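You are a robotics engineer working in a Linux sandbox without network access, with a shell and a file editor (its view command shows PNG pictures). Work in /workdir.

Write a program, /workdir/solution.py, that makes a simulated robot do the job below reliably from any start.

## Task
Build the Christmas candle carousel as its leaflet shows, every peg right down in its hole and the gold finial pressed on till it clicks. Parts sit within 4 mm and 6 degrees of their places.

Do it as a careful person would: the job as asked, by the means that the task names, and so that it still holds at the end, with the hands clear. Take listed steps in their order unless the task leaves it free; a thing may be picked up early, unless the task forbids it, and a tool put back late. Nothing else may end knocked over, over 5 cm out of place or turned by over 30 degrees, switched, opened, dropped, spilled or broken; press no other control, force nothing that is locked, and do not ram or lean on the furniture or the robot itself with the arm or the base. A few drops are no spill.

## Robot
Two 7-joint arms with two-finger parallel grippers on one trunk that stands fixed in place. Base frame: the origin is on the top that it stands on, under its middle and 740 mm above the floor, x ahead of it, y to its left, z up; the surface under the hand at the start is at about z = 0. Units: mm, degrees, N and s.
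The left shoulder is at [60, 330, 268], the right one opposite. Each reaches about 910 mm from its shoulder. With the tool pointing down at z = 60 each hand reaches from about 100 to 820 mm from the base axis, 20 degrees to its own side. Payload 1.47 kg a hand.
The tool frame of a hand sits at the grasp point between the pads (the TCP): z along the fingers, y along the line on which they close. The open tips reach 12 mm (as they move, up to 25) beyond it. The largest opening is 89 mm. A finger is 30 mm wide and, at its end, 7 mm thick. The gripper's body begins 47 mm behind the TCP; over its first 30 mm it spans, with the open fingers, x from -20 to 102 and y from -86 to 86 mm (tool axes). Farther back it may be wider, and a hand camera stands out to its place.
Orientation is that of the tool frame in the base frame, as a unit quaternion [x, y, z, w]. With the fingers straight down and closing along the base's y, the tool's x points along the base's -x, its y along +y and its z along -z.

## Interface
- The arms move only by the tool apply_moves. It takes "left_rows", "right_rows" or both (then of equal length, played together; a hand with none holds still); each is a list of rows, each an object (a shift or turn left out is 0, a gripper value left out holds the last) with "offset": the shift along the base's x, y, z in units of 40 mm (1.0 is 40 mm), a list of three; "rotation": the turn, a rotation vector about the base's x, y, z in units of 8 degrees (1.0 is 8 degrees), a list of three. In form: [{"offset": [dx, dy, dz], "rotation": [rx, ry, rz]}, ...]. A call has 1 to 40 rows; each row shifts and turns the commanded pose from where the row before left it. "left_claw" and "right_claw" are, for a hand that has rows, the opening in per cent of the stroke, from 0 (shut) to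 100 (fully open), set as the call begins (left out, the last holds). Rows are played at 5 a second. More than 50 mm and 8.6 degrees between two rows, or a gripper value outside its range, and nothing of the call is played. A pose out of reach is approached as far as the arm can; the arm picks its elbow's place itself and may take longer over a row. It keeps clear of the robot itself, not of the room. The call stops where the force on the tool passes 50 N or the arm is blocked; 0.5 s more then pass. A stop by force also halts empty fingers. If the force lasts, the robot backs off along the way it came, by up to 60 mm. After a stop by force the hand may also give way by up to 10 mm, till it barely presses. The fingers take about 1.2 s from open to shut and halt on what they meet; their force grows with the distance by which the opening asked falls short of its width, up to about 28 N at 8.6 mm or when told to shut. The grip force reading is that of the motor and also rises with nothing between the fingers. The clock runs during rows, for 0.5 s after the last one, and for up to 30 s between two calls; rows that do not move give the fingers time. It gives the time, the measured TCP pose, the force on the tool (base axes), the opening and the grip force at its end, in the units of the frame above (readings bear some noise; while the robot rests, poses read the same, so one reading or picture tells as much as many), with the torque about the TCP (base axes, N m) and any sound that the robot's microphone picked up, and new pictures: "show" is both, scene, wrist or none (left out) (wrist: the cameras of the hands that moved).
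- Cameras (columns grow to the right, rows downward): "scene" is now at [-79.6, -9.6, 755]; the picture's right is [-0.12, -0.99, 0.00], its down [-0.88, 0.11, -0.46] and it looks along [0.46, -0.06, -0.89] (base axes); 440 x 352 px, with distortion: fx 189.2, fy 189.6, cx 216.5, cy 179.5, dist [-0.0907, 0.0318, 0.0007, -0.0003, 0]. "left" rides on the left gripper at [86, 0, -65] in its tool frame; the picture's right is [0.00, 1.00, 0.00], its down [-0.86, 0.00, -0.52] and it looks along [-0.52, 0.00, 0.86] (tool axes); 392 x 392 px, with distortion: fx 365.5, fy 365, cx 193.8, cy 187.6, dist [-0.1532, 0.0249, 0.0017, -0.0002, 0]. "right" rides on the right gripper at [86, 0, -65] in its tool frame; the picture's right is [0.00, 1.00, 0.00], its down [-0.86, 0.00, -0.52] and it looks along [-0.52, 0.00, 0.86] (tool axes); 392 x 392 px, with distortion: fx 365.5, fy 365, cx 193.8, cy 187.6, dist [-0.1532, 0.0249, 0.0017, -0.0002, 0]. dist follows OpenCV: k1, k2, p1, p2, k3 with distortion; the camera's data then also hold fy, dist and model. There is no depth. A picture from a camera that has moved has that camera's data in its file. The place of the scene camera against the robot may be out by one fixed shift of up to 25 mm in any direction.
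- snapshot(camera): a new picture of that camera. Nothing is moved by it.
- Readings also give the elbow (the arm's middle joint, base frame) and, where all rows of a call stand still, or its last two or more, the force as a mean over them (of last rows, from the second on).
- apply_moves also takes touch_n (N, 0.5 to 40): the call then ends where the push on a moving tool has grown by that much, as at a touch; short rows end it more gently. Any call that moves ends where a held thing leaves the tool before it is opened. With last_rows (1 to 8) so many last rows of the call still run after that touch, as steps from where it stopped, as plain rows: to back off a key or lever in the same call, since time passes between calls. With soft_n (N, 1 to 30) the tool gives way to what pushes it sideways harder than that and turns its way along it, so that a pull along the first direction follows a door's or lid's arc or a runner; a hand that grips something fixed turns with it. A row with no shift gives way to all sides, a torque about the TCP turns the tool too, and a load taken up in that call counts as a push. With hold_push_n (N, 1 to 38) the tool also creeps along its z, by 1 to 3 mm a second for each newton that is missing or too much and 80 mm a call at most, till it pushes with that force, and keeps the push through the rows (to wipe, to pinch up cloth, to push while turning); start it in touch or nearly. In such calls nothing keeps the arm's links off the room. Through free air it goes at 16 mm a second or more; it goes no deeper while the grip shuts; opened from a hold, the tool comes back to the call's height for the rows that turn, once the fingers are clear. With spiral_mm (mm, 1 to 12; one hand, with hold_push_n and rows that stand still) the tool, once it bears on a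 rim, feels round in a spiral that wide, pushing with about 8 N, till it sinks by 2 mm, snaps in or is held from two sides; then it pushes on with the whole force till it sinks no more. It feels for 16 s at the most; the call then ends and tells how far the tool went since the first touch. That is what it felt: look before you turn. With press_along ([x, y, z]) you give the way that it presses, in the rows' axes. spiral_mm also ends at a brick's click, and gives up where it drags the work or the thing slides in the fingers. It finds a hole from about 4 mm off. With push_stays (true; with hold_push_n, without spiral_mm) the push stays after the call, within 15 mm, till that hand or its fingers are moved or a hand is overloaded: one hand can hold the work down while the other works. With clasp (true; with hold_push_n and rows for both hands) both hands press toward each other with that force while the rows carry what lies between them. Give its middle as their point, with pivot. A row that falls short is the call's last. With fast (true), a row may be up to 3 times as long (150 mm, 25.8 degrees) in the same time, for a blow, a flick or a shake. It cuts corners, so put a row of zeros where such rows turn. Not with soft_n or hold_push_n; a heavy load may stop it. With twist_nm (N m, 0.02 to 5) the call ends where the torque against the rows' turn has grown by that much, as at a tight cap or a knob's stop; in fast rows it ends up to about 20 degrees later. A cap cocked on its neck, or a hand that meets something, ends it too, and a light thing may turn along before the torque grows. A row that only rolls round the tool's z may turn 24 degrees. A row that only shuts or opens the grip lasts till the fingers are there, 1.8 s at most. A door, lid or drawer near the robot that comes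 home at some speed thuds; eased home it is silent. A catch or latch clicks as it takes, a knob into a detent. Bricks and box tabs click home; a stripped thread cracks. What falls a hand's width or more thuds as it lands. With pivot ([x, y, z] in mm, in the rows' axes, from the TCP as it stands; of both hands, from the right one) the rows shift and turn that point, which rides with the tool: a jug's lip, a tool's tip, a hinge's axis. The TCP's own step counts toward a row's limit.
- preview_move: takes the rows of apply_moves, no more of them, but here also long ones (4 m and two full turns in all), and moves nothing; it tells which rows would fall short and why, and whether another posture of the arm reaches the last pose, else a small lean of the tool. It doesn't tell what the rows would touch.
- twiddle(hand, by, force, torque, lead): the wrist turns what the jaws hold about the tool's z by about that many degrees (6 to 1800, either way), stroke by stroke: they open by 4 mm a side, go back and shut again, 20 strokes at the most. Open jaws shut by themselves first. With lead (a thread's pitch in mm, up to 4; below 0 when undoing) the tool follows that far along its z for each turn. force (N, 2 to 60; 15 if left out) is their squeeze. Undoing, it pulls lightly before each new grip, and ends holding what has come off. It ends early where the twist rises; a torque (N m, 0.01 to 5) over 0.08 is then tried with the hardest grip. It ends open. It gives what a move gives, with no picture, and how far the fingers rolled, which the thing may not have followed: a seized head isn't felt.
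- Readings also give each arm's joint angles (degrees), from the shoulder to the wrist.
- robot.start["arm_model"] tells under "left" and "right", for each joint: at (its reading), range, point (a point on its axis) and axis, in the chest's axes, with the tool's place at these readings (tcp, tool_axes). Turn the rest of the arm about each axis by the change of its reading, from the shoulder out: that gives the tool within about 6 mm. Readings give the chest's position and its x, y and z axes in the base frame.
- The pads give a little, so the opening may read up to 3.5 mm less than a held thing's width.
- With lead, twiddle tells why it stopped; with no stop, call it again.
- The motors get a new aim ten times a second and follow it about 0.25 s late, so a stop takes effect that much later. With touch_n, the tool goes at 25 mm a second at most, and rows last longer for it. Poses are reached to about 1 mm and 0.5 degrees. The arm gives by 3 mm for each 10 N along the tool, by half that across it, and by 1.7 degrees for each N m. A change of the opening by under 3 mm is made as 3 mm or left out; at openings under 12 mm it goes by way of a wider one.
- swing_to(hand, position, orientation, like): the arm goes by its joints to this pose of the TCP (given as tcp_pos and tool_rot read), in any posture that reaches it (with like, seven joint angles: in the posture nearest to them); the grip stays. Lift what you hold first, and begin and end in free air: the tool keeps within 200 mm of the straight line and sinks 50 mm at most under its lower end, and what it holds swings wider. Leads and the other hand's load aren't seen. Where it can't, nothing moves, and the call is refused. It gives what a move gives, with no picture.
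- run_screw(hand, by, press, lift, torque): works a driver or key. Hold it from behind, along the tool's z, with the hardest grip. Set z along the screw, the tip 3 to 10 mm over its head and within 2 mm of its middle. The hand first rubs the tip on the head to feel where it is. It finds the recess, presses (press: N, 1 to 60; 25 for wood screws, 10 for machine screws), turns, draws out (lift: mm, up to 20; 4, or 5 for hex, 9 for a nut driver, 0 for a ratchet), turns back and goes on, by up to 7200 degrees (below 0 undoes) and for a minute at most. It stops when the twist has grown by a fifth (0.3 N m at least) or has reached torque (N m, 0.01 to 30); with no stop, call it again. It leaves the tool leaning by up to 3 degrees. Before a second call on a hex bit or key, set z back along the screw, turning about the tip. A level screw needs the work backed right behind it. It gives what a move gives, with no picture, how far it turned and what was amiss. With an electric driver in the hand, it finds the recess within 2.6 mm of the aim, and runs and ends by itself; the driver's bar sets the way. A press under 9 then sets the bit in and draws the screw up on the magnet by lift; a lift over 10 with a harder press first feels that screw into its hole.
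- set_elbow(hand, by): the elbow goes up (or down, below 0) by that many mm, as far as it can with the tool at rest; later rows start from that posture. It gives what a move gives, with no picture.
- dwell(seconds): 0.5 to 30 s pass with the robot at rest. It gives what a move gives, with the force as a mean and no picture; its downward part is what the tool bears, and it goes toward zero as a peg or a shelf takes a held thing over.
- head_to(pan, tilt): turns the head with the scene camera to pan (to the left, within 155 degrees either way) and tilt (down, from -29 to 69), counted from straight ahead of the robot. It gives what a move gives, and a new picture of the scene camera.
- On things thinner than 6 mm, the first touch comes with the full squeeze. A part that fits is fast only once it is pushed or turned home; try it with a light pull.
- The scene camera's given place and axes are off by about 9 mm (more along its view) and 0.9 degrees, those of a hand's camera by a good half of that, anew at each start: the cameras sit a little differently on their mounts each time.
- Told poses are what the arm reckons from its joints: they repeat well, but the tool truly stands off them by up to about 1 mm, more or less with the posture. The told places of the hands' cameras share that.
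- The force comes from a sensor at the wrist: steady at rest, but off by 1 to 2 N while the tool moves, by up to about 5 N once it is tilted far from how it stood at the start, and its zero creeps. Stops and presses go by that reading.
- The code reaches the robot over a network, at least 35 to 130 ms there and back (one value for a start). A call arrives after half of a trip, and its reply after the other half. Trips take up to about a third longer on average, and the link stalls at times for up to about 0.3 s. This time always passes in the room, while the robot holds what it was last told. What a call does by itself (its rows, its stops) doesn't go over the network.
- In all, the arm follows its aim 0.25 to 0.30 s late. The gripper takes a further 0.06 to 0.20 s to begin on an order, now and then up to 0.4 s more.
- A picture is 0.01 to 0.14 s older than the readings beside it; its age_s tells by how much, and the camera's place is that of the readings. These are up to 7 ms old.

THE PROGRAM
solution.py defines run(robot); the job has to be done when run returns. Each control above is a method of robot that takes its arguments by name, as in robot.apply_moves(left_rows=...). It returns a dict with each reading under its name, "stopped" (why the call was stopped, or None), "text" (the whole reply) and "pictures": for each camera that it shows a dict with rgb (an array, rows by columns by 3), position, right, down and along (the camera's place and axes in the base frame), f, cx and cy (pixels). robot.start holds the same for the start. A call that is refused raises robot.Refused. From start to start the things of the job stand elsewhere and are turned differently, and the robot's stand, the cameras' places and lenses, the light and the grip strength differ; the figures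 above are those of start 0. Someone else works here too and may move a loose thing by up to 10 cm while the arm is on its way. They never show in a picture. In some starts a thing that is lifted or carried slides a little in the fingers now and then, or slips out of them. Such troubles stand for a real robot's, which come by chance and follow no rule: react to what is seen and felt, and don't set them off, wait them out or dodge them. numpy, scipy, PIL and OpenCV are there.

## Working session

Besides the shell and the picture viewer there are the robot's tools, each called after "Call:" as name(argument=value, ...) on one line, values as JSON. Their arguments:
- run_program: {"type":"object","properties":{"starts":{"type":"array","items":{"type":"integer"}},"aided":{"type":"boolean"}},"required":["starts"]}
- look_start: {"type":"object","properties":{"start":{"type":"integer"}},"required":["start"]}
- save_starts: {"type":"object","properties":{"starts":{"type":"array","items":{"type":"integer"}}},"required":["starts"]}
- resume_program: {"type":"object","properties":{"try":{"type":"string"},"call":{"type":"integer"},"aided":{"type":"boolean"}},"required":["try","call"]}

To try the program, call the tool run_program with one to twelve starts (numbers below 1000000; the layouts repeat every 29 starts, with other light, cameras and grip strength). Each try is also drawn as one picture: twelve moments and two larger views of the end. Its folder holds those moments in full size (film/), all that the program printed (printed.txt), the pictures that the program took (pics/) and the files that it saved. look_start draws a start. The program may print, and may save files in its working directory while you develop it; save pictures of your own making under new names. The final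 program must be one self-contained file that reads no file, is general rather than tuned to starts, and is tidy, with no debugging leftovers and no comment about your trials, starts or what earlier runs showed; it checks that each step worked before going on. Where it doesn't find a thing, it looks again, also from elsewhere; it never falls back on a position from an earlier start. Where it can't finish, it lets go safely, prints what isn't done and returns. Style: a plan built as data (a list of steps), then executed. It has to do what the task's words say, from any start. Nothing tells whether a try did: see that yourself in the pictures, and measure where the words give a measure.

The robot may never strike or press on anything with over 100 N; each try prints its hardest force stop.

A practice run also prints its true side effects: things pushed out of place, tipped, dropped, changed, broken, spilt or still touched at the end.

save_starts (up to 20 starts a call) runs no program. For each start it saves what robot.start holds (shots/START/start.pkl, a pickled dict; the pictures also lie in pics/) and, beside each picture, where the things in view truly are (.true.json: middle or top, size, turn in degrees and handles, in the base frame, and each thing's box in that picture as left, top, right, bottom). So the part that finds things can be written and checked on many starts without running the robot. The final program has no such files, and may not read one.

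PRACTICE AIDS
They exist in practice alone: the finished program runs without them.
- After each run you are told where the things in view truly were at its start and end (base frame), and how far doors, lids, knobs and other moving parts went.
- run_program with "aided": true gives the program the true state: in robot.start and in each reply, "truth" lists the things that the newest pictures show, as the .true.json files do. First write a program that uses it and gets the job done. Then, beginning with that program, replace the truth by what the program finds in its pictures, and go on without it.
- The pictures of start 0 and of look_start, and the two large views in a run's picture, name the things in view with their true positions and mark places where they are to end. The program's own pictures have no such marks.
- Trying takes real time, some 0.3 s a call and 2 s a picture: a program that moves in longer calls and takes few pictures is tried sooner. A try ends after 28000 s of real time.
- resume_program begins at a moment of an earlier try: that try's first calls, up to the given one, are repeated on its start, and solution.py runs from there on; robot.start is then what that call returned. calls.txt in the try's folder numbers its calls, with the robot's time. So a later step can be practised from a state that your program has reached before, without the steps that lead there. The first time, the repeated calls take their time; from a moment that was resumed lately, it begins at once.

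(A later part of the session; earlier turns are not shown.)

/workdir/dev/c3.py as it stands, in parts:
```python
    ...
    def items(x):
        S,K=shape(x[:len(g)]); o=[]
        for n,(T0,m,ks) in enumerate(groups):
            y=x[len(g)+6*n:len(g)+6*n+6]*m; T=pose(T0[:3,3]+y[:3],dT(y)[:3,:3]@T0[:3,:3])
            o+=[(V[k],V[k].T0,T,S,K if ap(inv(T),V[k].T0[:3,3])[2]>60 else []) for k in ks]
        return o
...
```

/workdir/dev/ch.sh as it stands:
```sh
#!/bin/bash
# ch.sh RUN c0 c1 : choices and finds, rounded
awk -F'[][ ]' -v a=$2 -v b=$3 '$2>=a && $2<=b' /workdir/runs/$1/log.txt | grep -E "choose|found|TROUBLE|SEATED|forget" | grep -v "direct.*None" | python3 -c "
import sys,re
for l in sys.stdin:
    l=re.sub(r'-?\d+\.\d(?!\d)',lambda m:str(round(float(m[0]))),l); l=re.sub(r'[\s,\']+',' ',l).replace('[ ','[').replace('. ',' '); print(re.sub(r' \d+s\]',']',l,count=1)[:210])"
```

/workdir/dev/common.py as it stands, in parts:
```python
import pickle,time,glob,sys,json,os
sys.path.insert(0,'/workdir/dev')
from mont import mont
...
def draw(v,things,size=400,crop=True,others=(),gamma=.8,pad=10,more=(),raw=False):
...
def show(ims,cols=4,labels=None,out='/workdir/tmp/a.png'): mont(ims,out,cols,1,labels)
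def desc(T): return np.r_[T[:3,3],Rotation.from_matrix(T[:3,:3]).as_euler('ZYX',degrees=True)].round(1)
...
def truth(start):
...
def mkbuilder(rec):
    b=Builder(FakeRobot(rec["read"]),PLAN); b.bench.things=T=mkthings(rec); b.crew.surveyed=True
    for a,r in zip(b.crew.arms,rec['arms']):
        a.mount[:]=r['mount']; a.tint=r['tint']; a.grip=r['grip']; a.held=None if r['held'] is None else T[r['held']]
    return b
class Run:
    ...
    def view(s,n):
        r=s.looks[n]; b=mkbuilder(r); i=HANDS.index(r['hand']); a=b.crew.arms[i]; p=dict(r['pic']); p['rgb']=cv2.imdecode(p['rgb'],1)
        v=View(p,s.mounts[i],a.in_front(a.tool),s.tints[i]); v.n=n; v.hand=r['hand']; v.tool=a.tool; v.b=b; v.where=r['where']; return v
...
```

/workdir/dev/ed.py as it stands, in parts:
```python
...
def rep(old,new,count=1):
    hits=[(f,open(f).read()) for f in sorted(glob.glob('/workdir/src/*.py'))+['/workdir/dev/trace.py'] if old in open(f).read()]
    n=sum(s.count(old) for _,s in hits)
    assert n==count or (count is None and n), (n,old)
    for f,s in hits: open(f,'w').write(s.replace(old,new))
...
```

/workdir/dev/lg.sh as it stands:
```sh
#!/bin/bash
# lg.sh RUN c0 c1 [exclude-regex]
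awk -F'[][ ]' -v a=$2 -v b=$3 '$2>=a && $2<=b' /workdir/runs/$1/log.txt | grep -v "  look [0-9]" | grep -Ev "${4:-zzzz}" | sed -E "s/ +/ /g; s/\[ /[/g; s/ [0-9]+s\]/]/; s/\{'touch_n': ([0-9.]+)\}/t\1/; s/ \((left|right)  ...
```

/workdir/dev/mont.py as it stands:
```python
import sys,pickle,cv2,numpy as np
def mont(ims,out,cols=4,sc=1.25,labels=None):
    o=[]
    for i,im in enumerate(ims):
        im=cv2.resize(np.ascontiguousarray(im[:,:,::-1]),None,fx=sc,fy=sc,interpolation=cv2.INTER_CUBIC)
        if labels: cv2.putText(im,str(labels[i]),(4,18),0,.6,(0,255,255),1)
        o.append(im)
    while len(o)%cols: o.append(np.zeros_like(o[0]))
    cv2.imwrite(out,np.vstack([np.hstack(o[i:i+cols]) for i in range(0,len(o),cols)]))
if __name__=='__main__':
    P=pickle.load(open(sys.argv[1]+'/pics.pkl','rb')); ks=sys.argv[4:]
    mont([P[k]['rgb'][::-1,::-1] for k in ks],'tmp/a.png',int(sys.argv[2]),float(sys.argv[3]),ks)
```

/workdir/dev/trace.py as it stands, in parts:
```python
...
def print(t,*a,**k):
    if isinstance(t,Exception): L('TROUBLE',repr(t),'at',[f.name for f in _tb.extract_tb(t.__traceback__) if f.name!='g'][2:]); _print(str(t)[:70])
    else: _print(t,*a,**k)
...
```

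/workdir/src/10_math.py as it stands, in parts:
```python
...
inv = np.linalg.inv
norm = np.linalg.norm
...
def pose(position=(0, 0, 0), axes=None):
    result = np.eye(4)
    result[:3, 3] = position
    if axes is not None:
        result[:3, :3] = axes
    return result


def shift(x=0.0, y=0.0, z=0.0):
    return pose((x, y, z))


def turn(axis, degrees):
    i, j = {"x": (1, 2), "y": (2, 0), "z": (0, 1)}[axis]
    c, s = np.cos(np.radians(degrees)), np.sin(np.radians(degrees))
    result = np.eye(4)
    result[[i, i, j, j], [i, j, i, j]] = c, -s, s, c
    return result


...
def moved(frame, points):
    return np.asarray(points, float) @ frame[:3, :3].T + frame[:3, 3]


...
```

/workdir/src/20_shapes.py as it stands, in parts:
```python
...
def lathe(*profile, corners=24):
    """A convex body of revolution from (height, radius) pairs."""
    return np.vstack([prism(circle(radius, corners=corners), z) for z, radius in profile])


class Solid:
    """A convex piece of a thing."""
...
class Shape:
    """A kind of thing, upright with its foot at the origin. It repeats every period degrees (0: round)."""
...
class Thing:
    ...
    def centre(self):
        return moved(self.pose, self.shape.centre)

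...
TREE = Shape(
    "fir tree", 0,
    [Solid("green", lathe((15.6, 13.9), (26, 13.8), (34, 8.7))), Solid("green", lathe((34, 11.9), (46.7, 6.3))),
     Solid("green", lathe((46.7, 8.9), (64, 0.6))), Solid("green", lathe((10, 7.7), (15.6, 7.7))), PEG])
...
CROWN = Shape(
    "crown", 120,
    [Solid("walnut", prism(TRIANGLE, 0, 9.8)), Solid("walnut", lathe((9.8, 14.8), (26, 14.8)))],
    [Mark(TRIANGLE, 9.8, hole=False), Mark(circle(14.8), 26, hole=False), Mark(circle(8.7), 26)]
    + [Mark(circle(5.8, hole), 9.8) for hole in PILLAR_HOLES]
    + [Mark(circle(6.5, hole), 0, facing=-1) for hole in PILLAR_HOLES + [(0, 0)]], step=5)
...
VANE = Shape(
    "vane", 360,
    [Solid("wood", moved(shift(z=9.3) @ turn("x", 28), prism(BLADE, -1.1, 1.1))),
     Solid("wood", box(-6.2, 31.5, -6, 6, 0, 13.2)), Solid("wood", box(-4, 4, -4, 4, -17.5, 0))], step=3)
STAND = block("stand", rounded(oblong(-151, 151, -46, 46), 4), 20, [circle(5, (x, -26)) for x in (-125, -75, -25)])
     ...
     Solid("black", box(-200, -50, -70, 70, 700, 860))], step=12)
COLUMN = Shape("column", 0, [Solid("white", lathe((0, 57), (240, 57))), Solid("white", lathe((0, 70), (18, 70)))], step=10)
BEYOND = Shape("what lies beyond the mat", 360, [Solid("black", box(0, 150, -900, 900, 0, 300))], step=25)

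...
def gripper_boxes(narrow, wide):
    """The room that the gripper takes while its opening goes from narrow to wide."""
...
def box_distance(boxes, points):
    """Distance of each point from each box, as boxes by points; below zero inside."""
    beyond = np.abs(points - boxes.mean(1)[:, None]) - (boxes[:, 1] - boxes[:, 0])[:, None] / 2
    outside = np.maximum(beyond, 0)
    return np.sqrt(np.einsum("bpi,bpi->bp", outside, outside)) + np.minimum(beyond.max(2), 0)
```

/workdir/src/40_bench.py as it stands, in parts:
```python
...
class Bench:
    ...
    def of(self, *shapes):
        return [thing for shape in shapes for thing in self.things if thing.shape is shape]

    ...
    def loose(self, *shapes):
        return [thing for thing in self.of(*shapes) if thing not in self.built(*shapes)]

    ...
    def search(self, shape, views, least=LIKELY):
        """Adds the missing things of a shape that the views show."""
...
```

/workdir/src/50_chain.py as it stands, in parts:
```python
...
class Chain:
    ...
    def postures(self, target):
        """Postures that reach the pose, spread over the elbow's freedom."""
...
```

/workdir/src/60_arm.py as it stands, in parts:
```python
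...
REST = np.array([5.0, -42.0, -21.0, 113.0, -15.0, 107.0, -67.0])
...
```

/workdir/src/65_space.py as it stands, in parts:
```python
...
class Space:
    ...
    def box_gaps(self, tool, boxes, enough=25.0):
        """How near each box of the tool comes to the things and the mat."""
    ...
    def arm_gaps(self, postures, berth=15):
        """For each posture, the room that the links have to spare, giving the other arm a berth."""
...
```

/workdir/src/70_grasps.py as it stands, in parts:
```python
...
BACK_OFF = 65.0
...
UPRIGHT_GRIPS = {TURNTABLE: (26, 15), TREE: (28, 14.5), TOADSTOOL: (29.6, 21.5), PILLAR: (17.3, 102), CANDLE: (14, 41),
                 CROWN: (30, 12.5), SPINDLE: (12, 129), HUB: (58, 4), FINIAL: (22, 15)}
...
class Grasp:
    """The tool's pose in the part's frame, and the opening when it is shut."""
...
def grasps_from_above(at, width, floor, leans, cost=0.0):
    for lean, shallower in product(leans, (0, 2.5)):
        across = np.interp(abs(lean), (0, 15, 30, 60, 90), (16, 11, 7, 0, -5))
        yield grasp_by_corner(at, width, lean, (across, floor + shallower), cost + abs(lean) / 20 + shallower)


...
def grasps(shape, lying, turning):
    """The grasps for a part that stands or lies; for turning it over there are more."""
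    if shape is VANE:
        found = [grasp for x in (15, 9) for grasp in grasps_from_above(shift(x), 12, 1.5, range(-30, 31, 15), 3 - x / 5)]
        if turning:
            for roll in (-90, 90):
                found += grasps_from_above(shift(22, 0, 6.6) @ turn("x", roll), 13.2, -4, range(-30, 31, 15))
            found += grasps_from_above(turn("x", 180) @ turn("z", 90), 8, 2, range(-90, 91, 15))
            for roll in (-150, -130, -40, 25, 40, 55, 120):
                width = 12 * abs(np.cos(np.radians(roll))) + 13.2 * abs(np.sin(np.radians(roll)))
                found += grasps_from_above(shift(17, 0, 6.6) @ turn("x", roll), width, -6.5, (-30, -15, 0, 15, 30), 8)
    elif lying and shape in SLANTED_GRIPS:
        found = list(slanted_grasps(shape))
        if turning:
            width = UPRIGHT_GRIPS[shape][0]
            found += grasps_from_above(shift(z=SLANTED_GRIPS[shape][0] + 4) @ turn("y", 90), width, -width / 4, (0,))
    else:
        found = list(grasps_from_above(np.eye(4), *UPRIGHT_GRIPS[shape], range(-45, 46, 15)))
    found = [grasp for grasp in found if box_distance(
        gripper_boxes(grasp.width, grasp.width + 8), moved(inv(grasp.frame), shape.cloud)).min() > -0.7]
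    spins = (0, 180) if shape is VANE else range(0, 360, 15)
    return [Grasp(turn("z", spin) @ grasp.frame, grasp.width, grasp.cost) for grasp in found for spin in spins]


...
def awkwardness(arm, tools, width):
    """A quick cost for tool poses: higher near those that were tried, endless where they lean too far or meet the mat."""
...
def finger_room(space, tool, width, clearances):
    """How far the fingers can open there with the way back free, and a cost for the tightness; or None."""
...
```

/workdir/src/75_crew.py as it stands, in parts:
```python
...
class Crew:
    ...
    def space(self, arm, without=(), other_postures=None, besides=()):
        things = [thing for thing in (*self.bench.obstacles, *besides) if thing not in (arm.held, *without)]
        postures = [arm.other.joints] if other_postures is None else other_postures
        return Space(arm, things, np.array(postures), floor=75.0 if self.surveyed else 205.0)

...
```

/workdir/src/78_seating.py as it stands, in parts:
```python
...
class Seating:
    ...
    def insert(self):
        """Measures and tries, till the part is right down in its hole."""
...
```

View /workdir/tmp/a.png

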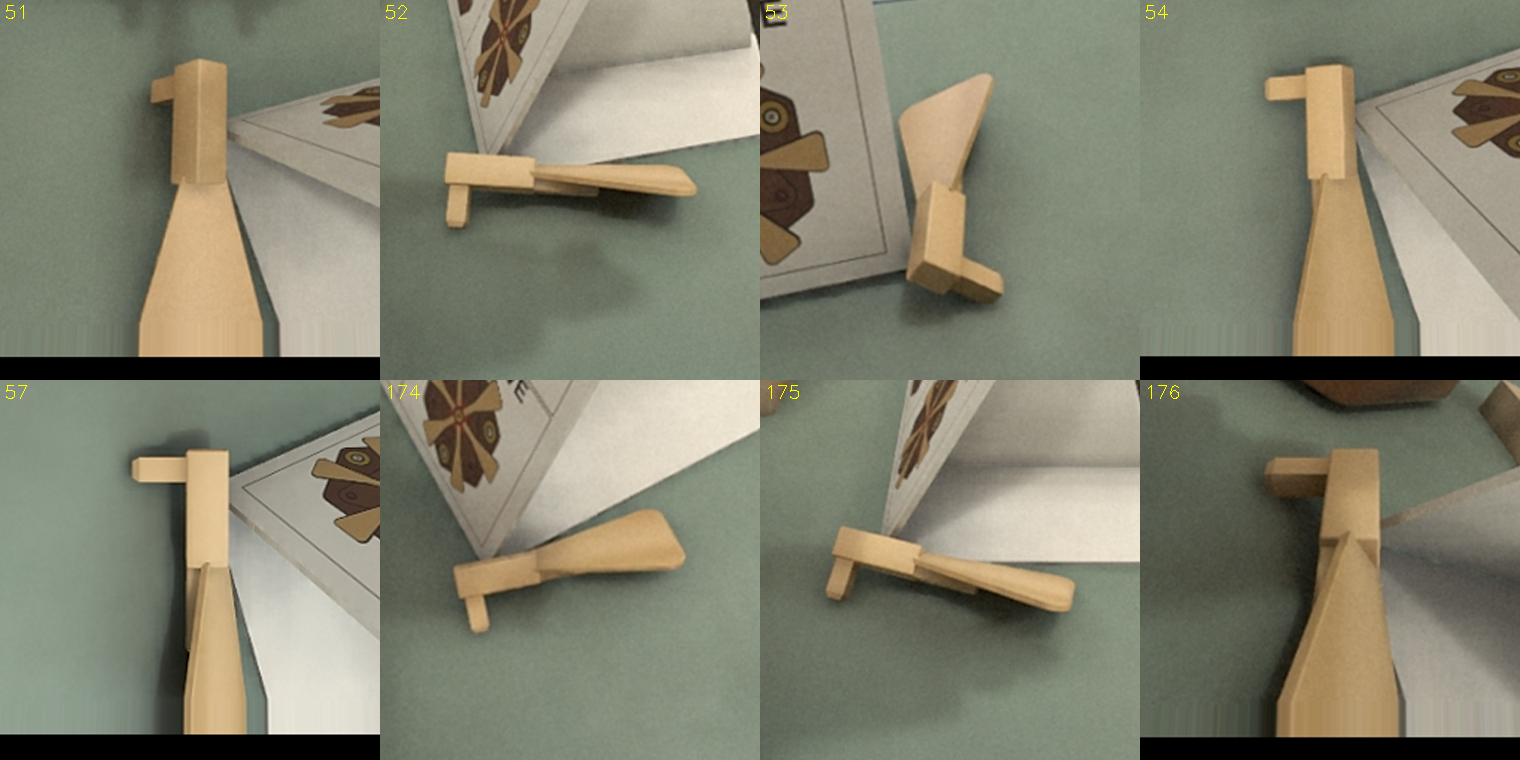

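```bash
cd /workdir && W=125 dev/lg.sh 017_start16 759 765;  W=125 dev/lg.sh 017_start16 778 781; W=125 dev/lg.sh 017_start16 793 797; echo; dev/ch.sh 017_start9 0 900 | grep -E "choose vane|TROUBLE" | cut -c1-150;  grep -B2 "has shifted" runs/017_start9/log.txt | grep refit | cut -c1-150; grep -B3 "no free way" runs/017_start{9,11,13}/log.txt | grep -E "choose|TROUB" | sed -E 's/ +/ /g' | cut -c10-250
```

```text
[759] . take/shut_on/go/travel/swing l [451.5 174.8 116. ] F [0.5 -1.1 0.3] w 30.0 
[760] . take/shut_on/last_look/look l [451. 174.7 115.9] F [0.3 -1.1 0.2] w 30.0 {'show': 'wrist'} 
[760] refit vane rack [157] 0.86 d [0.3 -0.3 0.5 0.1 0.1 -0. ] -> [392.7 170. 0. -0.1 0. 0. ]
[760] refit vane [157] 0.71 d [-4.2 2.5 -6.9 -1. -3.6 -0.7] -> [451.8 169.8 16.9 143.8 -0.8 0.8]
[761] . take/shut_on/glide l [441.5 179.3 98.4] F [0.6 -0.8 0.2] w 30.0 
[762] . take/shut_on/glide l [440.9 178.3 55.2] F [0.1 -0.7 0.1] w 30.0 t4 
[763] . take/shut_on/glide l [440.9 178.1 50.6] F [0.3 -1. 0.5] w 30.0 t3 STOP row 4
[764] . take/shut_on/glide l [440.8 178.2 52.2] F [0.1 -1.7 0.4] w 30.0 
[765] . take/shut_on/glide l [441.4 179.8 107.9] F [0. -0.9 0.1] w 30.0 
[765] TROUBLE Trouble("the fingers didn't get round the vane") at ['advance', 'add_part', 'take', 'shut_on']
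[765] === advance setting 6 x vane on the hub real 2122 cpu 277
[778] . take/shut_on/glide r [445. 177.9 97.8] F [-0.3 0.1 -0.3] w 30.0 
[779] . take/shut_on/glide r [440.4 177.7 55.7] F [-0.1 0.3 -0.3] w 30.0 t4 
[780] . take/shut_on/glide r [441.5 178.4 50.3] F [-0.5 0.1 0.4] w 30.0 t3 STOP row 5
[781] . take/shut_on/glide r [441.5 178.4 51.9] F [-0.3 0.2 -0.3] w 30.0 
[793] . take/shut_on/last_look/look l [449.9 174.9 116.2] F [-0.4 -0.6 0. ] w 29.6 {'show': 'wrist'} 
[793] refit vane rack [163] 0.86 d [0.2 0.1 0.1 0. 0. -0. ] -> [392.7 169.9 0. -0.1 0. 0. ]
[793] refit vane [163] 0.71 d [-3.6 2.6 -6.2 -0.7 -3.3 -0.4] -> [452. 169.9 16.9 143.8 -0.8 0.6]
[793] refit vane rack [163, 161, 162] 0.57 d [-2. -1.4 -2.2 -0.1 0.3 0.2] -> [390.6 168.5 -2.1 0.1 0.3 -0. ]
[793] refit vane [163, 161, 162] 0.69 d [3.3 -2.5 -0.8 -0. 2.6 0.1] -> [455.3 167.4 16.1 143.8 -2.9 2.2]
[794] . take/shut_on/glide l [448.4 176.1 97.5] F [0. -1. 0.2] w 29.6 
[795] . take/shut_on/glide l [445.5 176.2 55.3] F [-0.1 -0.7 -0.1] w 29.6 t4 
[796] . take/shut_on/glide l [446.3 176.1 49.8] F [-0.2 -0.7 0.6] w 29.6 t3 STOP row 5
[797] . take/shut_on/glide l [444.7 176.3 51.3] F [-0.7 -1.1 0.3] w 29.6 

[277] TROUBLE Trouble( the right arm found no free way ) at [advance add_part seat insert go ] 
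[375] TROUBLE Trouble( the left arm found no free way ) at [advance add_part take shut_on go ] 
[519] choose vane [382 388 26 4 -1 1] direct 1 s -> ( left cost 4 grasp [15 0 26 180 0 180] take [4 -1 1] leave [394 177 240 29 0 0] goal [29 0 0] 9 5
[546] choose vane [387 334 26 4 0 1] direct 1 s -> ( left cost 3 grasp [15 0 26 180 0 180] take [4 0 1] leave [361 124 240 -93 -1 -1] goal [-93 -1 -1]
[576] choose vane [378 441 26 5 0 1] direct 1 s -> ( left cost 3 grasp [15 0 26 180 0 180] take [5 0 1] leave [365 193 241 88 -1 1] goal [88 -1 1] 9 5
[620] choose vane [119 483 18 121 14 -27 ] direct 1 s -> ( left cost 7 grasp [17 0 30 180 -15 180] take [113 27 -30] leave [330 142 244 -152 13 0] goa
[654] choose vane [359 682 18 13 14 -29] direct 1 s -> ( left cost 5 grasp [13 0 30 180 15 180] take [20 1 -28] leave [334 178 244 148 -16 0] goal [14
[694] choose vane [472 576 18 -178 -10 -1] direct 0 s -> ( left cost 6 grasp [21 0 31 180 -30 180] take [-179 20 -1] leave [394 137 246 -33 29 0] goal
[697] TROUBLE Trouble( the vane has shifted ) at [advance add_part take shut_on last_look ] 
[702] choose vane [472 576 18 -178 -10 -1] direct 1 s -> ( left cost 10 grasp [21 0 31 180 -30 180] take [-179 20 -1] leave [394 137 246 -33 29 0] goa
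[705] TROUBLE Trouble( the vane has shifted ) at [advance add_part take shut_on last_look ] 
[710] choose vane [472 575 18 -178 -10 -1] direct 1 s -> ( left cost 13 grasp [21 0 31 180 -30 180] take [-179 20 -1] leave [394 137 246 -33 29 0] goa
[713] TROUBLE Trouble( the vane has shifted ) at [advance add_part take shut_on last_look ] 
[718] choose vane [472 576 18 -178 -10 -1] direct 1 s -> ( left cost 17 grasp [21 0 31 180 -30 180] take [-179 20 -1] leave [394 137 246 -33 29 0] goa
[721] TROUBLE Trouble( the vane has shifted ) at [advance add_part take shut_on last_look ] 
[726] choose vane [472 576 18 -178 -10 -1] direct 1 s -> ( left cost 21 grasp [21 0 31 180 -30 180] take [-179 20 -1] leave [394 137 246 -33 29 0] goa
[729] TROUBLE Trouble( the vane has shifted ) at [advance add_part take shut_on last_look ] 
[734] choose vane [472 576 18 -178 -10 -1] direct 1 s -> ( left cost 24 grasp [21 0 31 180 -30 180] take [-179 20 -1] leave [394 137 246 -33 29 0] goa
[737] TROUBLE Trouble( the vane has shifted ) at [advance add_part take shut_on last_look ] 
[742] choose vane [472 575 18 -178 -10 -1] direct 1 s -> ( left cost 28 grasp [21 0 31 180 -30 180] take [-179 20 -1] leave [394 137 246 -33 29 0] goa
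[697 1313s]     refit vane rack [147] 0.85 d [-0.   0.1  0.1  0.1  0.   0. ] -> [399.1 469.9  -0.1   4.9   0.   -0. ]
[697 1313s]     refit vane [147] 0.83 d [  1.2   0.1  -0.6  -0.4 -10.2   0.2] -> [ 473.1  575.6   17.7 -178.     0.4    0. ]
[705 1331s]     refit vane rack [150] 0.83 d [-0.2 -0.1  0.2  0.1  0.   0.1] -> [399.  469.5  -0.    4.9   0.   -0. ]
[705 1331s]     refit vane [150] 0.82 d [ 0.9 -0.3 -1.3 -0.5 -9.2  0.1] -> [ 472.7  575.2   17.1 -178.1   -0.5   -0. ]
[713 1350s]     refit vane rack [153] 0.84 d [0.3 0.1 0.1 0.1 0.  0.1] -> [399.3 469.7  -0.    4.9   0.   -0. ]
[713 1350s]     refit vane [153] 0.83 d [ 1.4  0.  -1.1 -0.4 -9.7  0.2] -> [ 473.1  575.4   17.4 -178.    -0.    -0.1]
[721 1369s]     refit vane rack [156] 0.85 d [0.2 0.1 0.1 0.1 0.  0.1] -> [399.3 469.9  -0.    4.9   0.   -0. ]
[721 1369s]     refit vane [156] 0.82 d [ 1.2 -0.  -1.1 -0.3 -9.4  0.3] -> [ 472.9  575.6   17.2 -178.    -0.3   -0.2]
[729 1388s]     refit vane rack [159] 0.86 d [-0.1  0.2  0.2  0.1  0.   0.1] -> [399.  469.9  -0.    4.9  -0.   -0. ]
[729 1388s]     refit vane [159] 0.81 d [ 0.9  0.1 -1.3 -0.3 -9.1  0.1] -> [ 472.8  575.6   17.  -178.1   -0.6   -0.1]
[737 1407s]     refit vane rack [162] 0.84 d [ 0.1 -0.1  0.1  0.   0.   0.1] -> [399.3 469.6  -0.    4.9   0.   -0. ]
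[737 1407s]     refit vane [162] 0.81 d [ 1.1 -0.1 -1.4 -0.6 -9.1  0.2] -> [ 472.9  575.4   17.  -178.1   -0.6    0.1]
start9/log.txt:[277 533s] TROUBLE Trouble('the right arm found no free way') at ['advance', 'add_part', 'seat', 'insert', 'go']
start9/log.txt:[375 719s] TROUBLE Trouble('the left arm found no free way') at ['advance', 'add_part', 'take', 'shut_on', 'go']
start11/log.txt:[73 180s] TROUBLE Trouble('the right arm found no free way') at ['advance', 'add_part', 'take', 'shut_on', 'go']
start13/log.txt:[632 1240s] TROUBLE Trouble('the right arm found no free way') at ['advance', 'add_part', 'take', 'shut_on', 'go']
start13/log.txt:[702 1369s] TROUBLE Trouble('the right arm found no free way') at ['advance', 'add_part', 'take', 'shut_on', 'go']
```

```bash
cd /workdir && sed -n '/^def rests/,/^def [a-z]*_/p' src/35_finding.py | head -40; grep -n "^def \|^class " src/35_finding.py src/20_shapes.py; sed -n '/^class Shape/,/^def lathe/p' src/20_shapes.py | head -90; sed -n '/^def looseness/,/^$/p' src/35_finding.py;  sed -n '/^TREE/,/^PILLAR =/p' src/20_shapes.py
```

```text
def rests(shape):
    """The ways in which a shape comes to lie on a level top, with its middle over the origin."""
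    if shape is VANE:
        found = [shape.resting(turn("x", roll), (42, 0, 7)) for roll in (-30, -85, 150)] + [shape.standing(np.eye(4))]
    elif shape in (PILLAR, CANDLE, SPINDLE):
        found = [shape.resting(turn("y", 90))]
    elif shape in (TREE, TOADSTOOL, FINIAL):
        found = [np.eye(4), shape.resting(turn("y", 90))]
    else:
        found = [np.eye(4)]
    return [shift(*-moved(rest, shape.centre)[:2]) @ rest for rest in found]


def template(view, shape, frame, zoom, half):
    """A pattern that answers to the shape's edges in one layer and to its colour in the other."""
    middle = view.pixels(shape.centre, frame)
    mask = np.zeros((4 * half + 2,) * 2, np.uint8)
    for _, flat in view.silhouettes(shape, frame):
        cv2.fillConvexPoly(mask, np.int32(((flat - middle) * zoom + half + 0.25) * 32), 255, shift=4)
    mask = np.float32(cv2.resize(mask, None, fx=0.5, fy=0.5, interpolation=cv2.INTER_AREA)) / 255
    return np.dstack([mask / (np.hypot(*np.gradient(mask)).sum() + 1), 0.5 * mask / (mask.sum() + 1)])


def proposals(view, shape, height, allowed):
    """Resting poses at this height that match the allowed part of the picture, each with its merit."""
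    member = coloured(view, shape.colour) * (allowed & view.valid)
    size = shape.radius * view.scale_at(view.point_at(view.middle, height))
    zoom = min(1.0, 24 / size)
    small = cv2.warpAffine(cv2.GaussianBlur(np.dstack([member * view.image.max(2), member]), (0, 0), 0.9 / zoom),
                           np.array([(zoom, 0, 0), (0, zoom, 0)]), np.int32(view.size * zoom))
    down, right = np.gradient(small[..., 0])
    strength = np.hypot(down, right) + 6
    small[..., 0] = -np.gradient(down / strength, axis=0) - np.gradient(right / strength, axis=1)
    spots = np.argwhere(small[..., 1] > 0.5)[:, ::-1]
    cells, found = spots // 64 @ (1, 100), []
    for cell in np.unique(cells):
        group = spots[cells == cell]
        for rest in rests(shape) if len(group) > 5 else ():
            level = height + moved(rest, shape.centre)[2]
            place = view.point_at(group.mean(0) / zoom, level)
src/35_finding.py:13:def chroma(view):
src/35_finding.py:18:def mat_tint(view):
src/35_finding.py:27:def coloured(view, colour):
src/35_finding.py:35:def stencil(view, things, grown=0):
src/35_finding.py:44:def likeness(thing, views, others, trust=0.2):
src/35_finding.py:60:def rests(shape):
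src/35_finding.py:73:def template(view, shape, frame, zoom, half):
src/35_finding.py:83:def proposals(view, shape, height, allowed):
src/35_finding.py:111:def distinct(shape, ranked, count):
src/35_finding.py:124:def overlapping(one, other):
src/35_finding.py:132:def candidates(shape, views, known, count, within, supports=()):
src/35_finding.py:151:def looseness(thing, sideways):
src/35_finding.py:157:def best_spin(thing, views, known):
src/35_finding.py:166:def double(thing, found, views):
src/35_finding.py:172:def best_of(things, views, known, count):
src/35_finding.py:187:def holder_with_contents(shape, views, known, within):
src/20_shapes.py:5:def circle(radius, centre=(0, 0), corners=24):
src/20_shapes.py:10:def oblong(x0, x1, y0, y1):
src/20_shapes.py:14:def rounded(centres, radius):
src/20_shapes.py:19:def prism(flat, *levels):
src/20_shapes.py:23:def box(x0, x1, y0, y1, z0, z1):
src/20_shapes.py:27:def lathe(*profile, corners=24):
src/20_shapes.py:32:class Solid:
src/20_shapes.py:69:class Mark:
src/20_shapes.py:77:class Shape:
src/20_shapes.py:106:class Thing:
src/20_shapes.py:138:def block(name, top, height, holes):
src/20_shapes.py:206:def envelope(radius):
src/20_shapes.py:223:def fingertip(opening):
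src/20_shapes.py:228:def finger_boxes(opening):
src/20_shapes.py:236:def gripper_boxes(narrow, wide):
src/20_shapes.py:250:def fingers(opening):
src/20_shapes.py:255:def gripper(opening):
src/20_shapes.py:260:def box_corners(boxes):
src/20_shapes.py:264:def box_distance(boxes, points):
class Shape:
    """A kind of thing, upright with its foot at the origin. It repeats every period degrees (0: round)."""

    def __init__(self, name, period, solids, marks=(), step=4.0):
        self.name, self.period, self.solids, self.marks, self.step = name, period, solids, marks, step
        self.colour = solids[0].colour
        self.points = np.vstack([solid.points for solid in solids])
        self.splits = np.cumsum([len(solid.points) for solid in solids])[:-1]
        self.centre = (self.points.min(0) + self.points.max(0)) / 2
        self.radius = norm(self.points - self.centre, axis=1).max()

    @cached_property
    def cloud(self):
        return np.vstack([solid.surface(self.step) for solid in self.solids])

    def standing(self, attitude):
        """The attitude, raised till the shape just touches the plane z = 0."""
        return shift(z=-moved(attitude, self.points)[:, 2].min()) @ attitude

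    def resting(self, attitude, weight=None):
        """The pose on the plane z = 0 on the face that lies under the weight in this attitude."""
        planes = ConvexHull(self.points).equations
        weight = self.centre if weight is None else np.array(weight)
        down = planes[np.argmax(planes[:, :3] @ attitude[2, :3] / (planes[:, :3] @ weight + planes[:, 3])), :3]
        settle = Rotation.align_vectors([-UP], [attitude[:3, :3] @ down])[0]
        return self.standing(pose(axes=settle.as_matrix()) @ attitude)


@dataclass(eq=False)
class Thing:
    shape: Shape
    pose: np.ndarray
    home: object = None
    merit: float = 0.0

    @property
    def centre(self):
        return moved(self.pose, self.shape.centre)

    @property
    def cloud(self):
        return moved(self.pose, self.shape.cloud)

    @property
    def deck(self):
        """The height of the top of its main body."""
        return self.pose[2, 3] + self.shape.solids[0].bounds[1, 2]


PILLAR_HOLES = [polar(78, 90 + 120 * k) for k in range(3)]
CANDLE_CUPS = [polar(86, 30 + 120 * k) for k in range(3)]
FIGURE_HOLES = [polar(37.1, 30 + 120 * k) for k in range(3)]
VANE_HOLES = [turn("z", 60 * k) @ shift(21, 0, 24) for k in range(6)]
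RACK_HOLES = [(-23, 54 * k - 135) for k in range(6)]
SQUARE = oblong(-4.5, 4.5, -4.5, 4.5)
HEXAGON = rounded([polar(98.6, 30 + 60 * k) for k in range(6)], 12.4)
TRIANGLE = rounded(PILLAR_HOLES, 14.7)
BLADE = np.vstack([[(31.5, 7.2), (31.5, -7.2)], rounded([(92, -15.4), (92, 15.4)], 8)])
PEG = Solid("wood", lathe((0, 3), (2, 3.7), (10, 3.7)))


def block(name, top, height, holes):
    marks = [Mark(top, height, hole=False)] + [Mark(hole, height) for hole in holes]
    return Shape(name, 360, [Solid("pine", prism(top, 0, height))], marks, step=6)


BASE = Shape(
    "base", 120,
    [Solid("walnut", prism(HEXAGON, 0, 26)),
     Solid("gold", lathe((26, 16), (30, 16))), Solid("gold", lathe((30, 4.5), (38.5, 4.5), (41, 2.5)))],
    [Mark(HEXAGON, 26, hole=False)] + [Mark(circle(5.7, hole), 26) for hole in PILLAR_HOLES]
    + [Mark(circle(7.9, cup), 26.6) for cup in CANDLE_CUPS]
    + [Mark(circle(16.5, cup, 36), 26.6, hole=False) for cup in CANDLE_CUPS], step=6)
TURNTABLE = Shape(
    "turntable", 120,
    [Solid("wood", lathe((0, 55), (11.7, 55), corners=48)), Solid("wood", lathe((11.7, 13), (34, 13)))],
    [Mark(circle(55, corners=48), 11.7, hole=False), Mark(circle(13), 34, hole=False), Mark(circle(8.1), 34)]
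    + [Mark(circle(4.2, hole), 11.7) for hole in FIGURE_HOLES] + [Mark(circle(6), 0, facing=-1)])
TREE = Shape(
    "fir tree", 0,
    [Solid("green", lathe((15.6, 13.9), (26, 13.8), (34, 8.7))), Solid("green", lathe((34, 11.9), (46.7, 6.3))),
     Solid("green", lathe((46.7, 8.9), (64, 0.6))), Solid("green", lathe((10, 7.7), (15.6, 7.7))), PEG])
TOADSTOOL = Shape(
    "toadstool", 0,
    [Solid("red", lathe((29.7, 14.7), (37, 14.7), (42, 13), (46, 10.5), (48.8, 5.6), (50, 1))),
     Solid("white", lathe((10, 8.9), (29.7, 6.9))), PEG])
PILLAR = Shape(
    "pillar", 0,
    [Solid("red", lathe((32, 7.7), (108, 7.7))),
     Solid("red", lathe((12.8, 8.7), (26.6, 8.7), (30, 6.5))), Solid("red", lathe((30, 6.5), (32, 8.8), (38, 7.5))),
def looseness(thing, sideways):
    """How far a loose thing may be from its pose: what stands on its foot neither tilts nor rises."""
    lean = 0.5 if thing.pose[2, 2] > 0.998 and thing.shape is not VANE else 6
    return np.array([sideways, sideways, min(lean, sideways), lean, lean, 5])

TREE = Shape(
    "fir tree", 0,
    [Solid("green", lathe((15.6, 13.9), (26, 13.8), (34, 8.7))), Solid("green", lathe((34, 11.9), (46.7, 6.3))),
     Solid("green", lathe((46.7, 8.9), (64, 0.6))), Solid("green", lathe((10, 7.7), (15.6, 7.7))), PEG])
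TOADSTOOL = Shape(
    "toadstool", 0,
    [Solid("red", lathe((29.7, 14.7), (37, 14.7), (42, 13), (46, 10.5), (48.8, 5.6), (50, 1))),
     Solid("white", lathe((10, 8.9), (29.7, 6.9))), PEG])
PILLAR = Shape(
```

```bash
cd /workdir && cat dev/ed.py && cat > tmp/p5.py <<'E'
import sys; sys.path.insert(0,'/workdir/dev')
from ed import *
rep('''COLUMN = Shape("column", 0, [Solid("white", lathe((0, 57), (240, 57))), Solid("white", lathe((0, 70), (18, 70)))], step=10)
''','''# An arm's foot, with the berth that the robot's own control gives it.
COLUMN = Shape(
    "column", 360,
    [Solid("white", lathe((29.5, 61), (33, 67.5), (39, 69.5), (88, 69.5), corners=48) + (15, 0, 0)),
     Solid("white", lathe((88, 66), (150, 66)) + (7, 0, 0)), Solid("white", lathe((150, 62), (240, 62))),
     Solid("white", lathe((0, 65), (29.5, 55)))], step=7)
''')
rep('''    spins = (0, 180) if shape is VANE else range(0, 360, 15)
    return [Grasp(turn("z", spin) @ grasp.frame, grasp.width, grasp.cost) for grasp in found for spin in spins]
''','''    if shape is VANE:
        return [Grasp(grasp.frame @ turn("z", flip), grasp.width, grasp.cost) for grasp in found for flip in (0, 180)]
    return [Grasp(turn("z", spin) @ grasp.frame, grasp.width, grasp.cost) for grasp in found for spin in range(0, 360, 15)]
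''')
E
python3 tmp/p5.py; cd dev; cat > t20.py <<'E'
from common import *
from collections import Counter
def why(space,thing,grasp,above):
    tool=thing.pose@grasp.frame
    if not np.isfinite(awkwardness(space.arm,tool,grasp.width)): return 'a'
    boxes=gripper_boxes(grasp.width,grasp.width+5); g=space.box_gaps(tool,boxes)
    if g[:4].min()<0.9: return 'f'
    if g[4:].min()<3: return 'b'
    if not finger_room(space,tool,grasp.width,(2.5,5,9)): return 'r'
    shut=gripper_boxes(grasp.width,grasp.width)
    if not all(space.box_gaps(shift(z=z)@tool,shut).min()>1 for z in (20,above)): return 'l'
    P=space.chain.postures(tool)
    if not len(P): return 'k'
    if space.arm_gaps(P).max()<0: return 'g'
    if not space.postures([tool@shift(z=-BACK_OFF),tool,shift(z=above)@tool]): return 'p'
    return '#'
if __name__=='__main__':
  for name,shape in (('017_start14',TREE),('017_start15',TREE),('017_start6',TREE)):
    b=mkbuilder(Run(name).states[-1]); t=min(b.bench.loose(shape),key=lambda t:t.centre[0]); print(name,desc(t.pose))
    t.pose=shift(*t.pose[:2,3])
    S=[b.crew.space(a,[t],[REST]) for a in b.crew.arms]
    for lean in range(-60,61,15):
        g=list(grasps_from_above(np.eye(4),*UPRIGHT_GRIPS[shape],[lean]))[0]
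        print(f'{lean:4}',*[''.join(why(s,t,Grasp(turn('z',k+(180 if lean<0 else 0))@g.frame,g.width,0),45) for k in range(-120,121,15)) for s in S])
E
python3 t20.py
```

```text
import glob
def rep(old,new,count=1):
    hits=[(f,open(f).read()) for f in sorted(glob.glob('/workdir/src/*.py'))+['/workdir/dev/trace.py'] if old in open(f).read()]
    n=sum(s.count(old) for _,s in hits)
    assert n==count or (count is None and n), (n,old)
    for f,s in hits: open(f,'w').write(s.replace(old,new))
def between(a,b,new):
    hits=[f for f in sorted(glob.glob('/workdir/src/*.py')) if a in open(f).read()]; assert len(hits)==1,(hits,a)
    s=open(hits[0]).read(); assert s.count(a)==1,a; i=s.index(a); j=s.index(b,i+1) if b else len(s); open(hits[0],'w').write(s[:i]+new+s[j:])
017_start14 [ 178.3 -337.2    1.2   -4.4   -0.1   -0. ]
 -60 aaaaaaaaaaaaaaaaa aaaaaaaaaaaaaaaaa
 -45 aaaaaaaaabfffffff fffffffbbbfffffff
 -30 aaaaaaaabbfffffff fffffffbbbfffffff
 -15 faaaaaffbffffffff ffffffffbffffffff
   0 fffffffffffffffff fffffffffffffffff
  15 faaaaaffbffffffff ffffffffbffffffff
  30 aaaaaaaabbfffffff fffffffbbbfffffff
  45 aaaaaaaaabfffffff fffffffbbbfffffff
  60 aaaaaaaaabfffffff fffffffbbbfffffff
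017_start15 [ 149.8 -297.    -0.1   -1.9    0.3    0.1]
 -60 aaaaaaaaaaaaaaaaa aaaaaaaaaaaaaaaaa
 -45 aaaaaaaffffffffff fffffffffffffffff
 -30 aaaaaafffffffffff fffffffffffffffff
 -15 fffffffffffffffff fffffffffffffffff
   0 fffffffffffffffff fffffffffffffffff
  15 fffffffffffffffff fffffffffffffffff
  30 aaaaaafffffffffff fffffffffffffffff
  45 aaaaaaaffffffffff fffffffffffffffff
  60 aaaaaaaafffffffff fffffffffffffffff
017_start6 [ 157.9 -282.    -0.5    2.1    0.    -0.5]
 -60 aaaaaaaaaaaaaaaaa aaaaaaaaaaaaaaaaa
 -45 aaaaaaaffbbbfffff fffffffffbbbfffff
 -30 faaaafffbbbblffff ffffffffbbbblffff
 -15 fffffffbbgbplffff fffffffbbgbglffff
   0 bfffffffbbbbbffff bfffffffbbbbbffff
  15 fffffffbbbbbbffff fffffffbbbbbbffff
  30 faaaafffbbbbbffff ffffffffbbbbbffff
  45 aaaaaaaffbbbfffff fffffffffbbbfffff
  60 aaaaaaaabbbb#ffff ffffffffbbbbpffff
```

```bash
cd /workdir/dev; cat > t21.py <<'E'
from common import *
for name,lean,k in (('017_start14',0,0),('017_start14',45,0),('017_start14',45,-15),('017_start14',45,-30),('017_start6',45,30),('017_start6',45,45),('017_start6',30,60)):
    b=mkbuilder(Run(name).states[-1]); t=min(b.bench.loose(TREE),key=lambda t:t.centre[0]); t.pose=shift(*t.pose[:2,3])
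    s=b.crew.space(b.crew.arms[1],[t],[REST]); g=list(grasps_from_above(np.eye(4),*UPRIGHT_GRIPS[TREE],[lean]))[0]; tool=t.pose@turn('z',k)@g.frame
    B=gripper_boxes(28,33); out=[]
    for o in s.things:
        d=box_distance(B,moved(inv(tool),o.cloud)).min(1)
        if d.min()<5: out.append((o.shape.name,o.centre.round().tolist(),int(d.argmin()),round(float(d.min()),1)))
    print(name,lean,k,out)
R=Run('017_start14'); b=mkbuilder(R.states[-1]); t=min(b.bench.loose(TREE),key=lambda t:t.centre[0])
ns=[n for n,r in R.looks.items() if 'look_round' in r['where']][:3]
show([draw(R.view(n),[t],450,pad=90,raw=True) for n in ns],3)
E
python3 t21.py
```

```text
017_start14 0 0 [('stand', [350.0, -312.0, 10.0], 0, 0.3), ('column', [70.0, -330.0, 120.0], 13, -7.9)]
017_start14 45 0 [('pillar', [315.0, -287.0, 79.0], 11, -8.4), ('pillar', [245.0, -288.0, 79.0], 11, -11.6)]
017_start14 45 -15 [('stand', [350.0, -312.0, 10.0], 0, 1.9), ('pillar', [245.0, -288.0, 79.0], 6, -7.8)]
017_start14 45 -30 [('stand', [350.0, -312.0, 10.0], 0, -1.1), ('pillar', [245.0, -288.0, 79.0], 6, 0.4)]
017_start6 45 30 [('pillar', [248.0, -287.0, 79.0], 11, -11.2)]
017_start6 45 45 [('pillar', [248.0, -287.0, 79.0], 9, -7.3), ('column', [70.0, -330.0, 120.0], 0, 4.6)]
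017_start6 30 60 [('pillar', [248.0, -287.0, 79.0], 9, 4.0), ('column', [70.0, -330.0, 120.0], 12, -5.0)]
```

View /workdir/tmp/a.png

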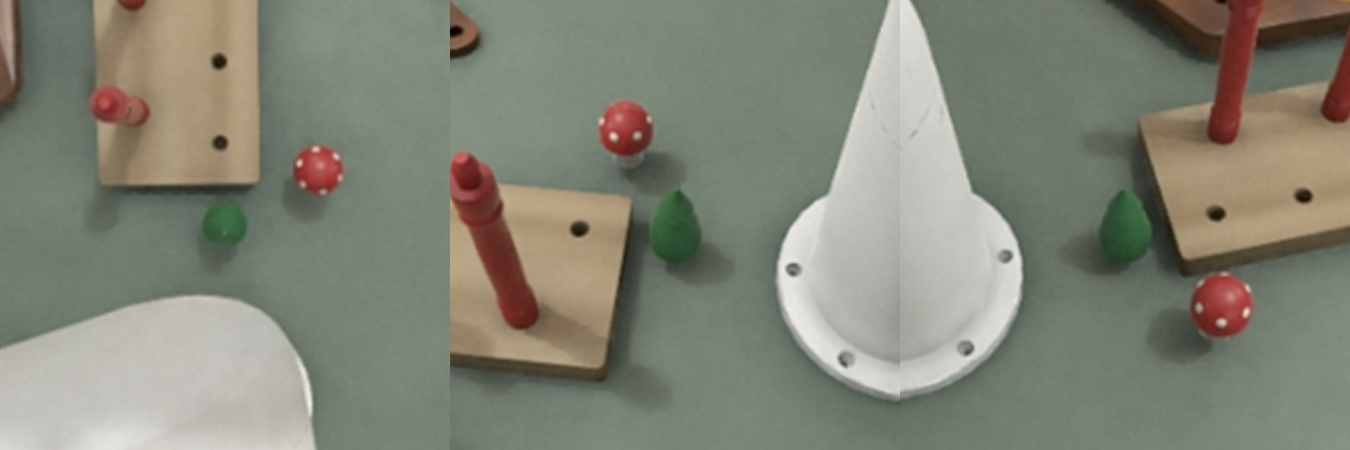

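```bash
cd /workdir; grep -E "stand|found (fir|toad|pill)" runs/017_start14/log.txt | cut -c1-150 | head -14; sed -n '/^def holder_with_contents/,$p' src/35_finding.py;  sed -n '/^def likeness/,/^@/p' src/35_finding.py; sed -n '/^def best_of/,/^def holder/p' src/35_finding.py; cd dev; cat > t22.py <<'E'
from common import *
for s in (6,9,10,11,12,13,14,15,16,17,19):
    b=mkbuilder(Run(f'017_start{s}').states[0]); out=[]
    for t in truth(s):
        c=[u for u in b.bench.of(t.shape)]
        u=min(c,key=lambda u:norm(u.centre-t.centre)); e=norm(u.centre-t.centre)
        if e>2.5 and t.shape not in(CROWN,): out.append(f'{t.shape.name[:4]}{(u.centre-t.centre).round().astype(int).tolist()}')
    print(s,*out)
E
python3 t22.py
```

```text
[41 84s]   found stand 0.78 [ 354.4 -309.1    0.9    0.2   -0.3   -0.5]
[41 84s]   found pillar 0.9 [ 319.5 -283.2    7.7    1.6   -0.1    0. ]
[41 84s]   found pillar 0.88 [ 249.2 -284.6    7.3    1.3    0.1   -0.3]
[41 84s]   found pillar 0.85 [ 389.2 -282.5    8.2    0.9   -0.1   -0.1]
[41 84s]   found toadstool 0.74 [ 212.4 -395.8   -0.2   -1.6    0.3   -0.4]
[41 84s]   found fir tree 0.87 [ 531.6 -339.4    0.     0.8   -0.     0.2]
[41 84s]   found fir tree 0.81 [ 178.6 -338.9   -0.8   -4.3    0.2    0.2]
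[75 177s]     refit stand [25] 0.9 d [-4.8 -2.6 -0.7  0.6  0.2  0.1] -> [ 349.5 -311.8    0.2    0.3   -0.1    0. ]
[115 257s]   found fir tree 0.84 [ 178.2 -337.     1.1    1.6    0.1    0.1]
[124 282s]   found fir tree 0.86 [ 178.  -337.     0.9   -4.1   -0.2   -0.1]
[133 307s]   found fir tree 0.86 [ 178.1 -337.     0.9   -2.7   -0.1   -0.2]
[142 333s]   found fir tree 0.86 [ 178.2 -337.2    0.7   -2.4   -0.1   -0.1]
[151 358s]   found fir tree 0.86 [ 178.1 -337.1    0.9   -2.1    0.     0.1]
[160 384s]   found fir tree 0.85 [ 178.4 -337.2    1.3   -5.5   -0.1    0.1]
def holder_with_contents(shape, views, known, within):
    """A holder and the things that stand in its holes. They tell which block it is and which way round it stands."""
    blocks = sorted(candidates(shape, views, known, 12, within), key=lambda one: -likeness(one, views, known))
    ways = []
    for place, half_turn in product(distinct(shape, [(-k, one.pose) for k, one in enumerate(blocks)], 4), (0, 180)):
        holder = Thing(shape, place.pose @ turn("z", half_turn))
        holder.pose = fitted(holder, views, (4, 4, 0.3, 0.3, 0.3, 1), known)
        things = [Thing(kind, holder.pose @ hole, holder)
                  for kind, (where, holes) in STORED.items() if where is shape for hole in holes]
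        for thing in things:
            thing.pose = fitted(thing, views, (1.5, 1.5, 0.3, 1, 1, 3), known + [holder], thing.pose)
        things = [thing for thing in best_of(things, views, known + [holder], len(things)) if thing.merit > SURE]
        if things:
            holder.pose = shift(*np.median([(one.pose - in_its_hole(one))[:2, 3] for one in things], axis=0)) @ holder.pose
        holder.merit = likeness(holder, views, known + things)
        if holder.merit > LIKELY:
            ways.append([holder] + things)
    return max(ways, key=lambda way: sum(thing.merit for thing in way), default=[])
def likeness(thing, views, others, trust=0.2):
    """From 0 to 1, how well the views bear out that the thing is at its pose. Edges of a wrong colour count by trust."""
    others = [other for other in others if other is not thing]
    body = thing.shape.solids[0]
    core = moved(thing.pose, body.centre + np.vstack([(body.points - body.centre) * share for share in (0.4, 0.75)]))
    total = weight = 0.0
    for view in views:
        edges, count = edge_support(view, thing, others)
        if count:
            shown = core[view.shows(core, others)]
            colour = sampled(coloured(view, body.colour), view.pixels(shown)[None]).mean() if len(shown) else 0.5
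            total, weight = total + count * edges * min(1.0, trust + 1.2 * colour), weight + count
    return total / max(weight, 20)


@lru_cache(maxsize=None)
def best_of(things, views, known, count):
    """The guesses that the views bear out best and that leave each other room."""
    found = []
    for thing in things:
        thing.merit = likeness(thing, views, known)
    for thing in sorted(things, key=lambda one: -one.merit):
        if len(found) == count or thing.merit < LIKELY:
            break
        if not any(overlapping(thing, old) for old in known + found) and not double(thing, found, views):
            if thing.shape in (BASE, TURNTABLE, HUB):
                thing.pose = best_spin(thing, views, known)
            found.append(thing)
    return found


def holder_with_contents(shape, views, known, within):
6
9 toad[5, -3, 3]
10
11
12
13
14 cand[-1, 1, 2] spin[-1, 2, 1]
15
16
17
19
```

```bash
cd /workdir/dev; grep -h "refit stand\|refit vane rack" ../runs/017_start*/log.txt | python3 -c "
import sys,re,numpy as np
for l in sys.stdin:
    d=np.array(re.search(r'd \[([^\]]*)\]',l)[1].split(),float)
    if np.hypot(d[0],d[1])>1.8: print(l[:90])"; cat > t23.py <<'E'
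from common import *
R=Run('017_start14'); v=R.view(25); t=v.b.bench.of(STAND)[0]; u=R.view(26).b.bench.of(STAND)[0]
show([draw(v,[t],520,crop=False,others=v.b.bench.things),draw(v,[u],520,crop=False,others=v.b.bench.things[2:])],2)
E
python3 t23.py
```

```text
Traceback (most recent call last):
  File "<string>", line 5, in <module>
    if np.hypot(d[0],d[1])>1.8: print(l[:90])
                     ~^^^
IndexError: index 1 is out of bounds for axis 0 with size 1
```

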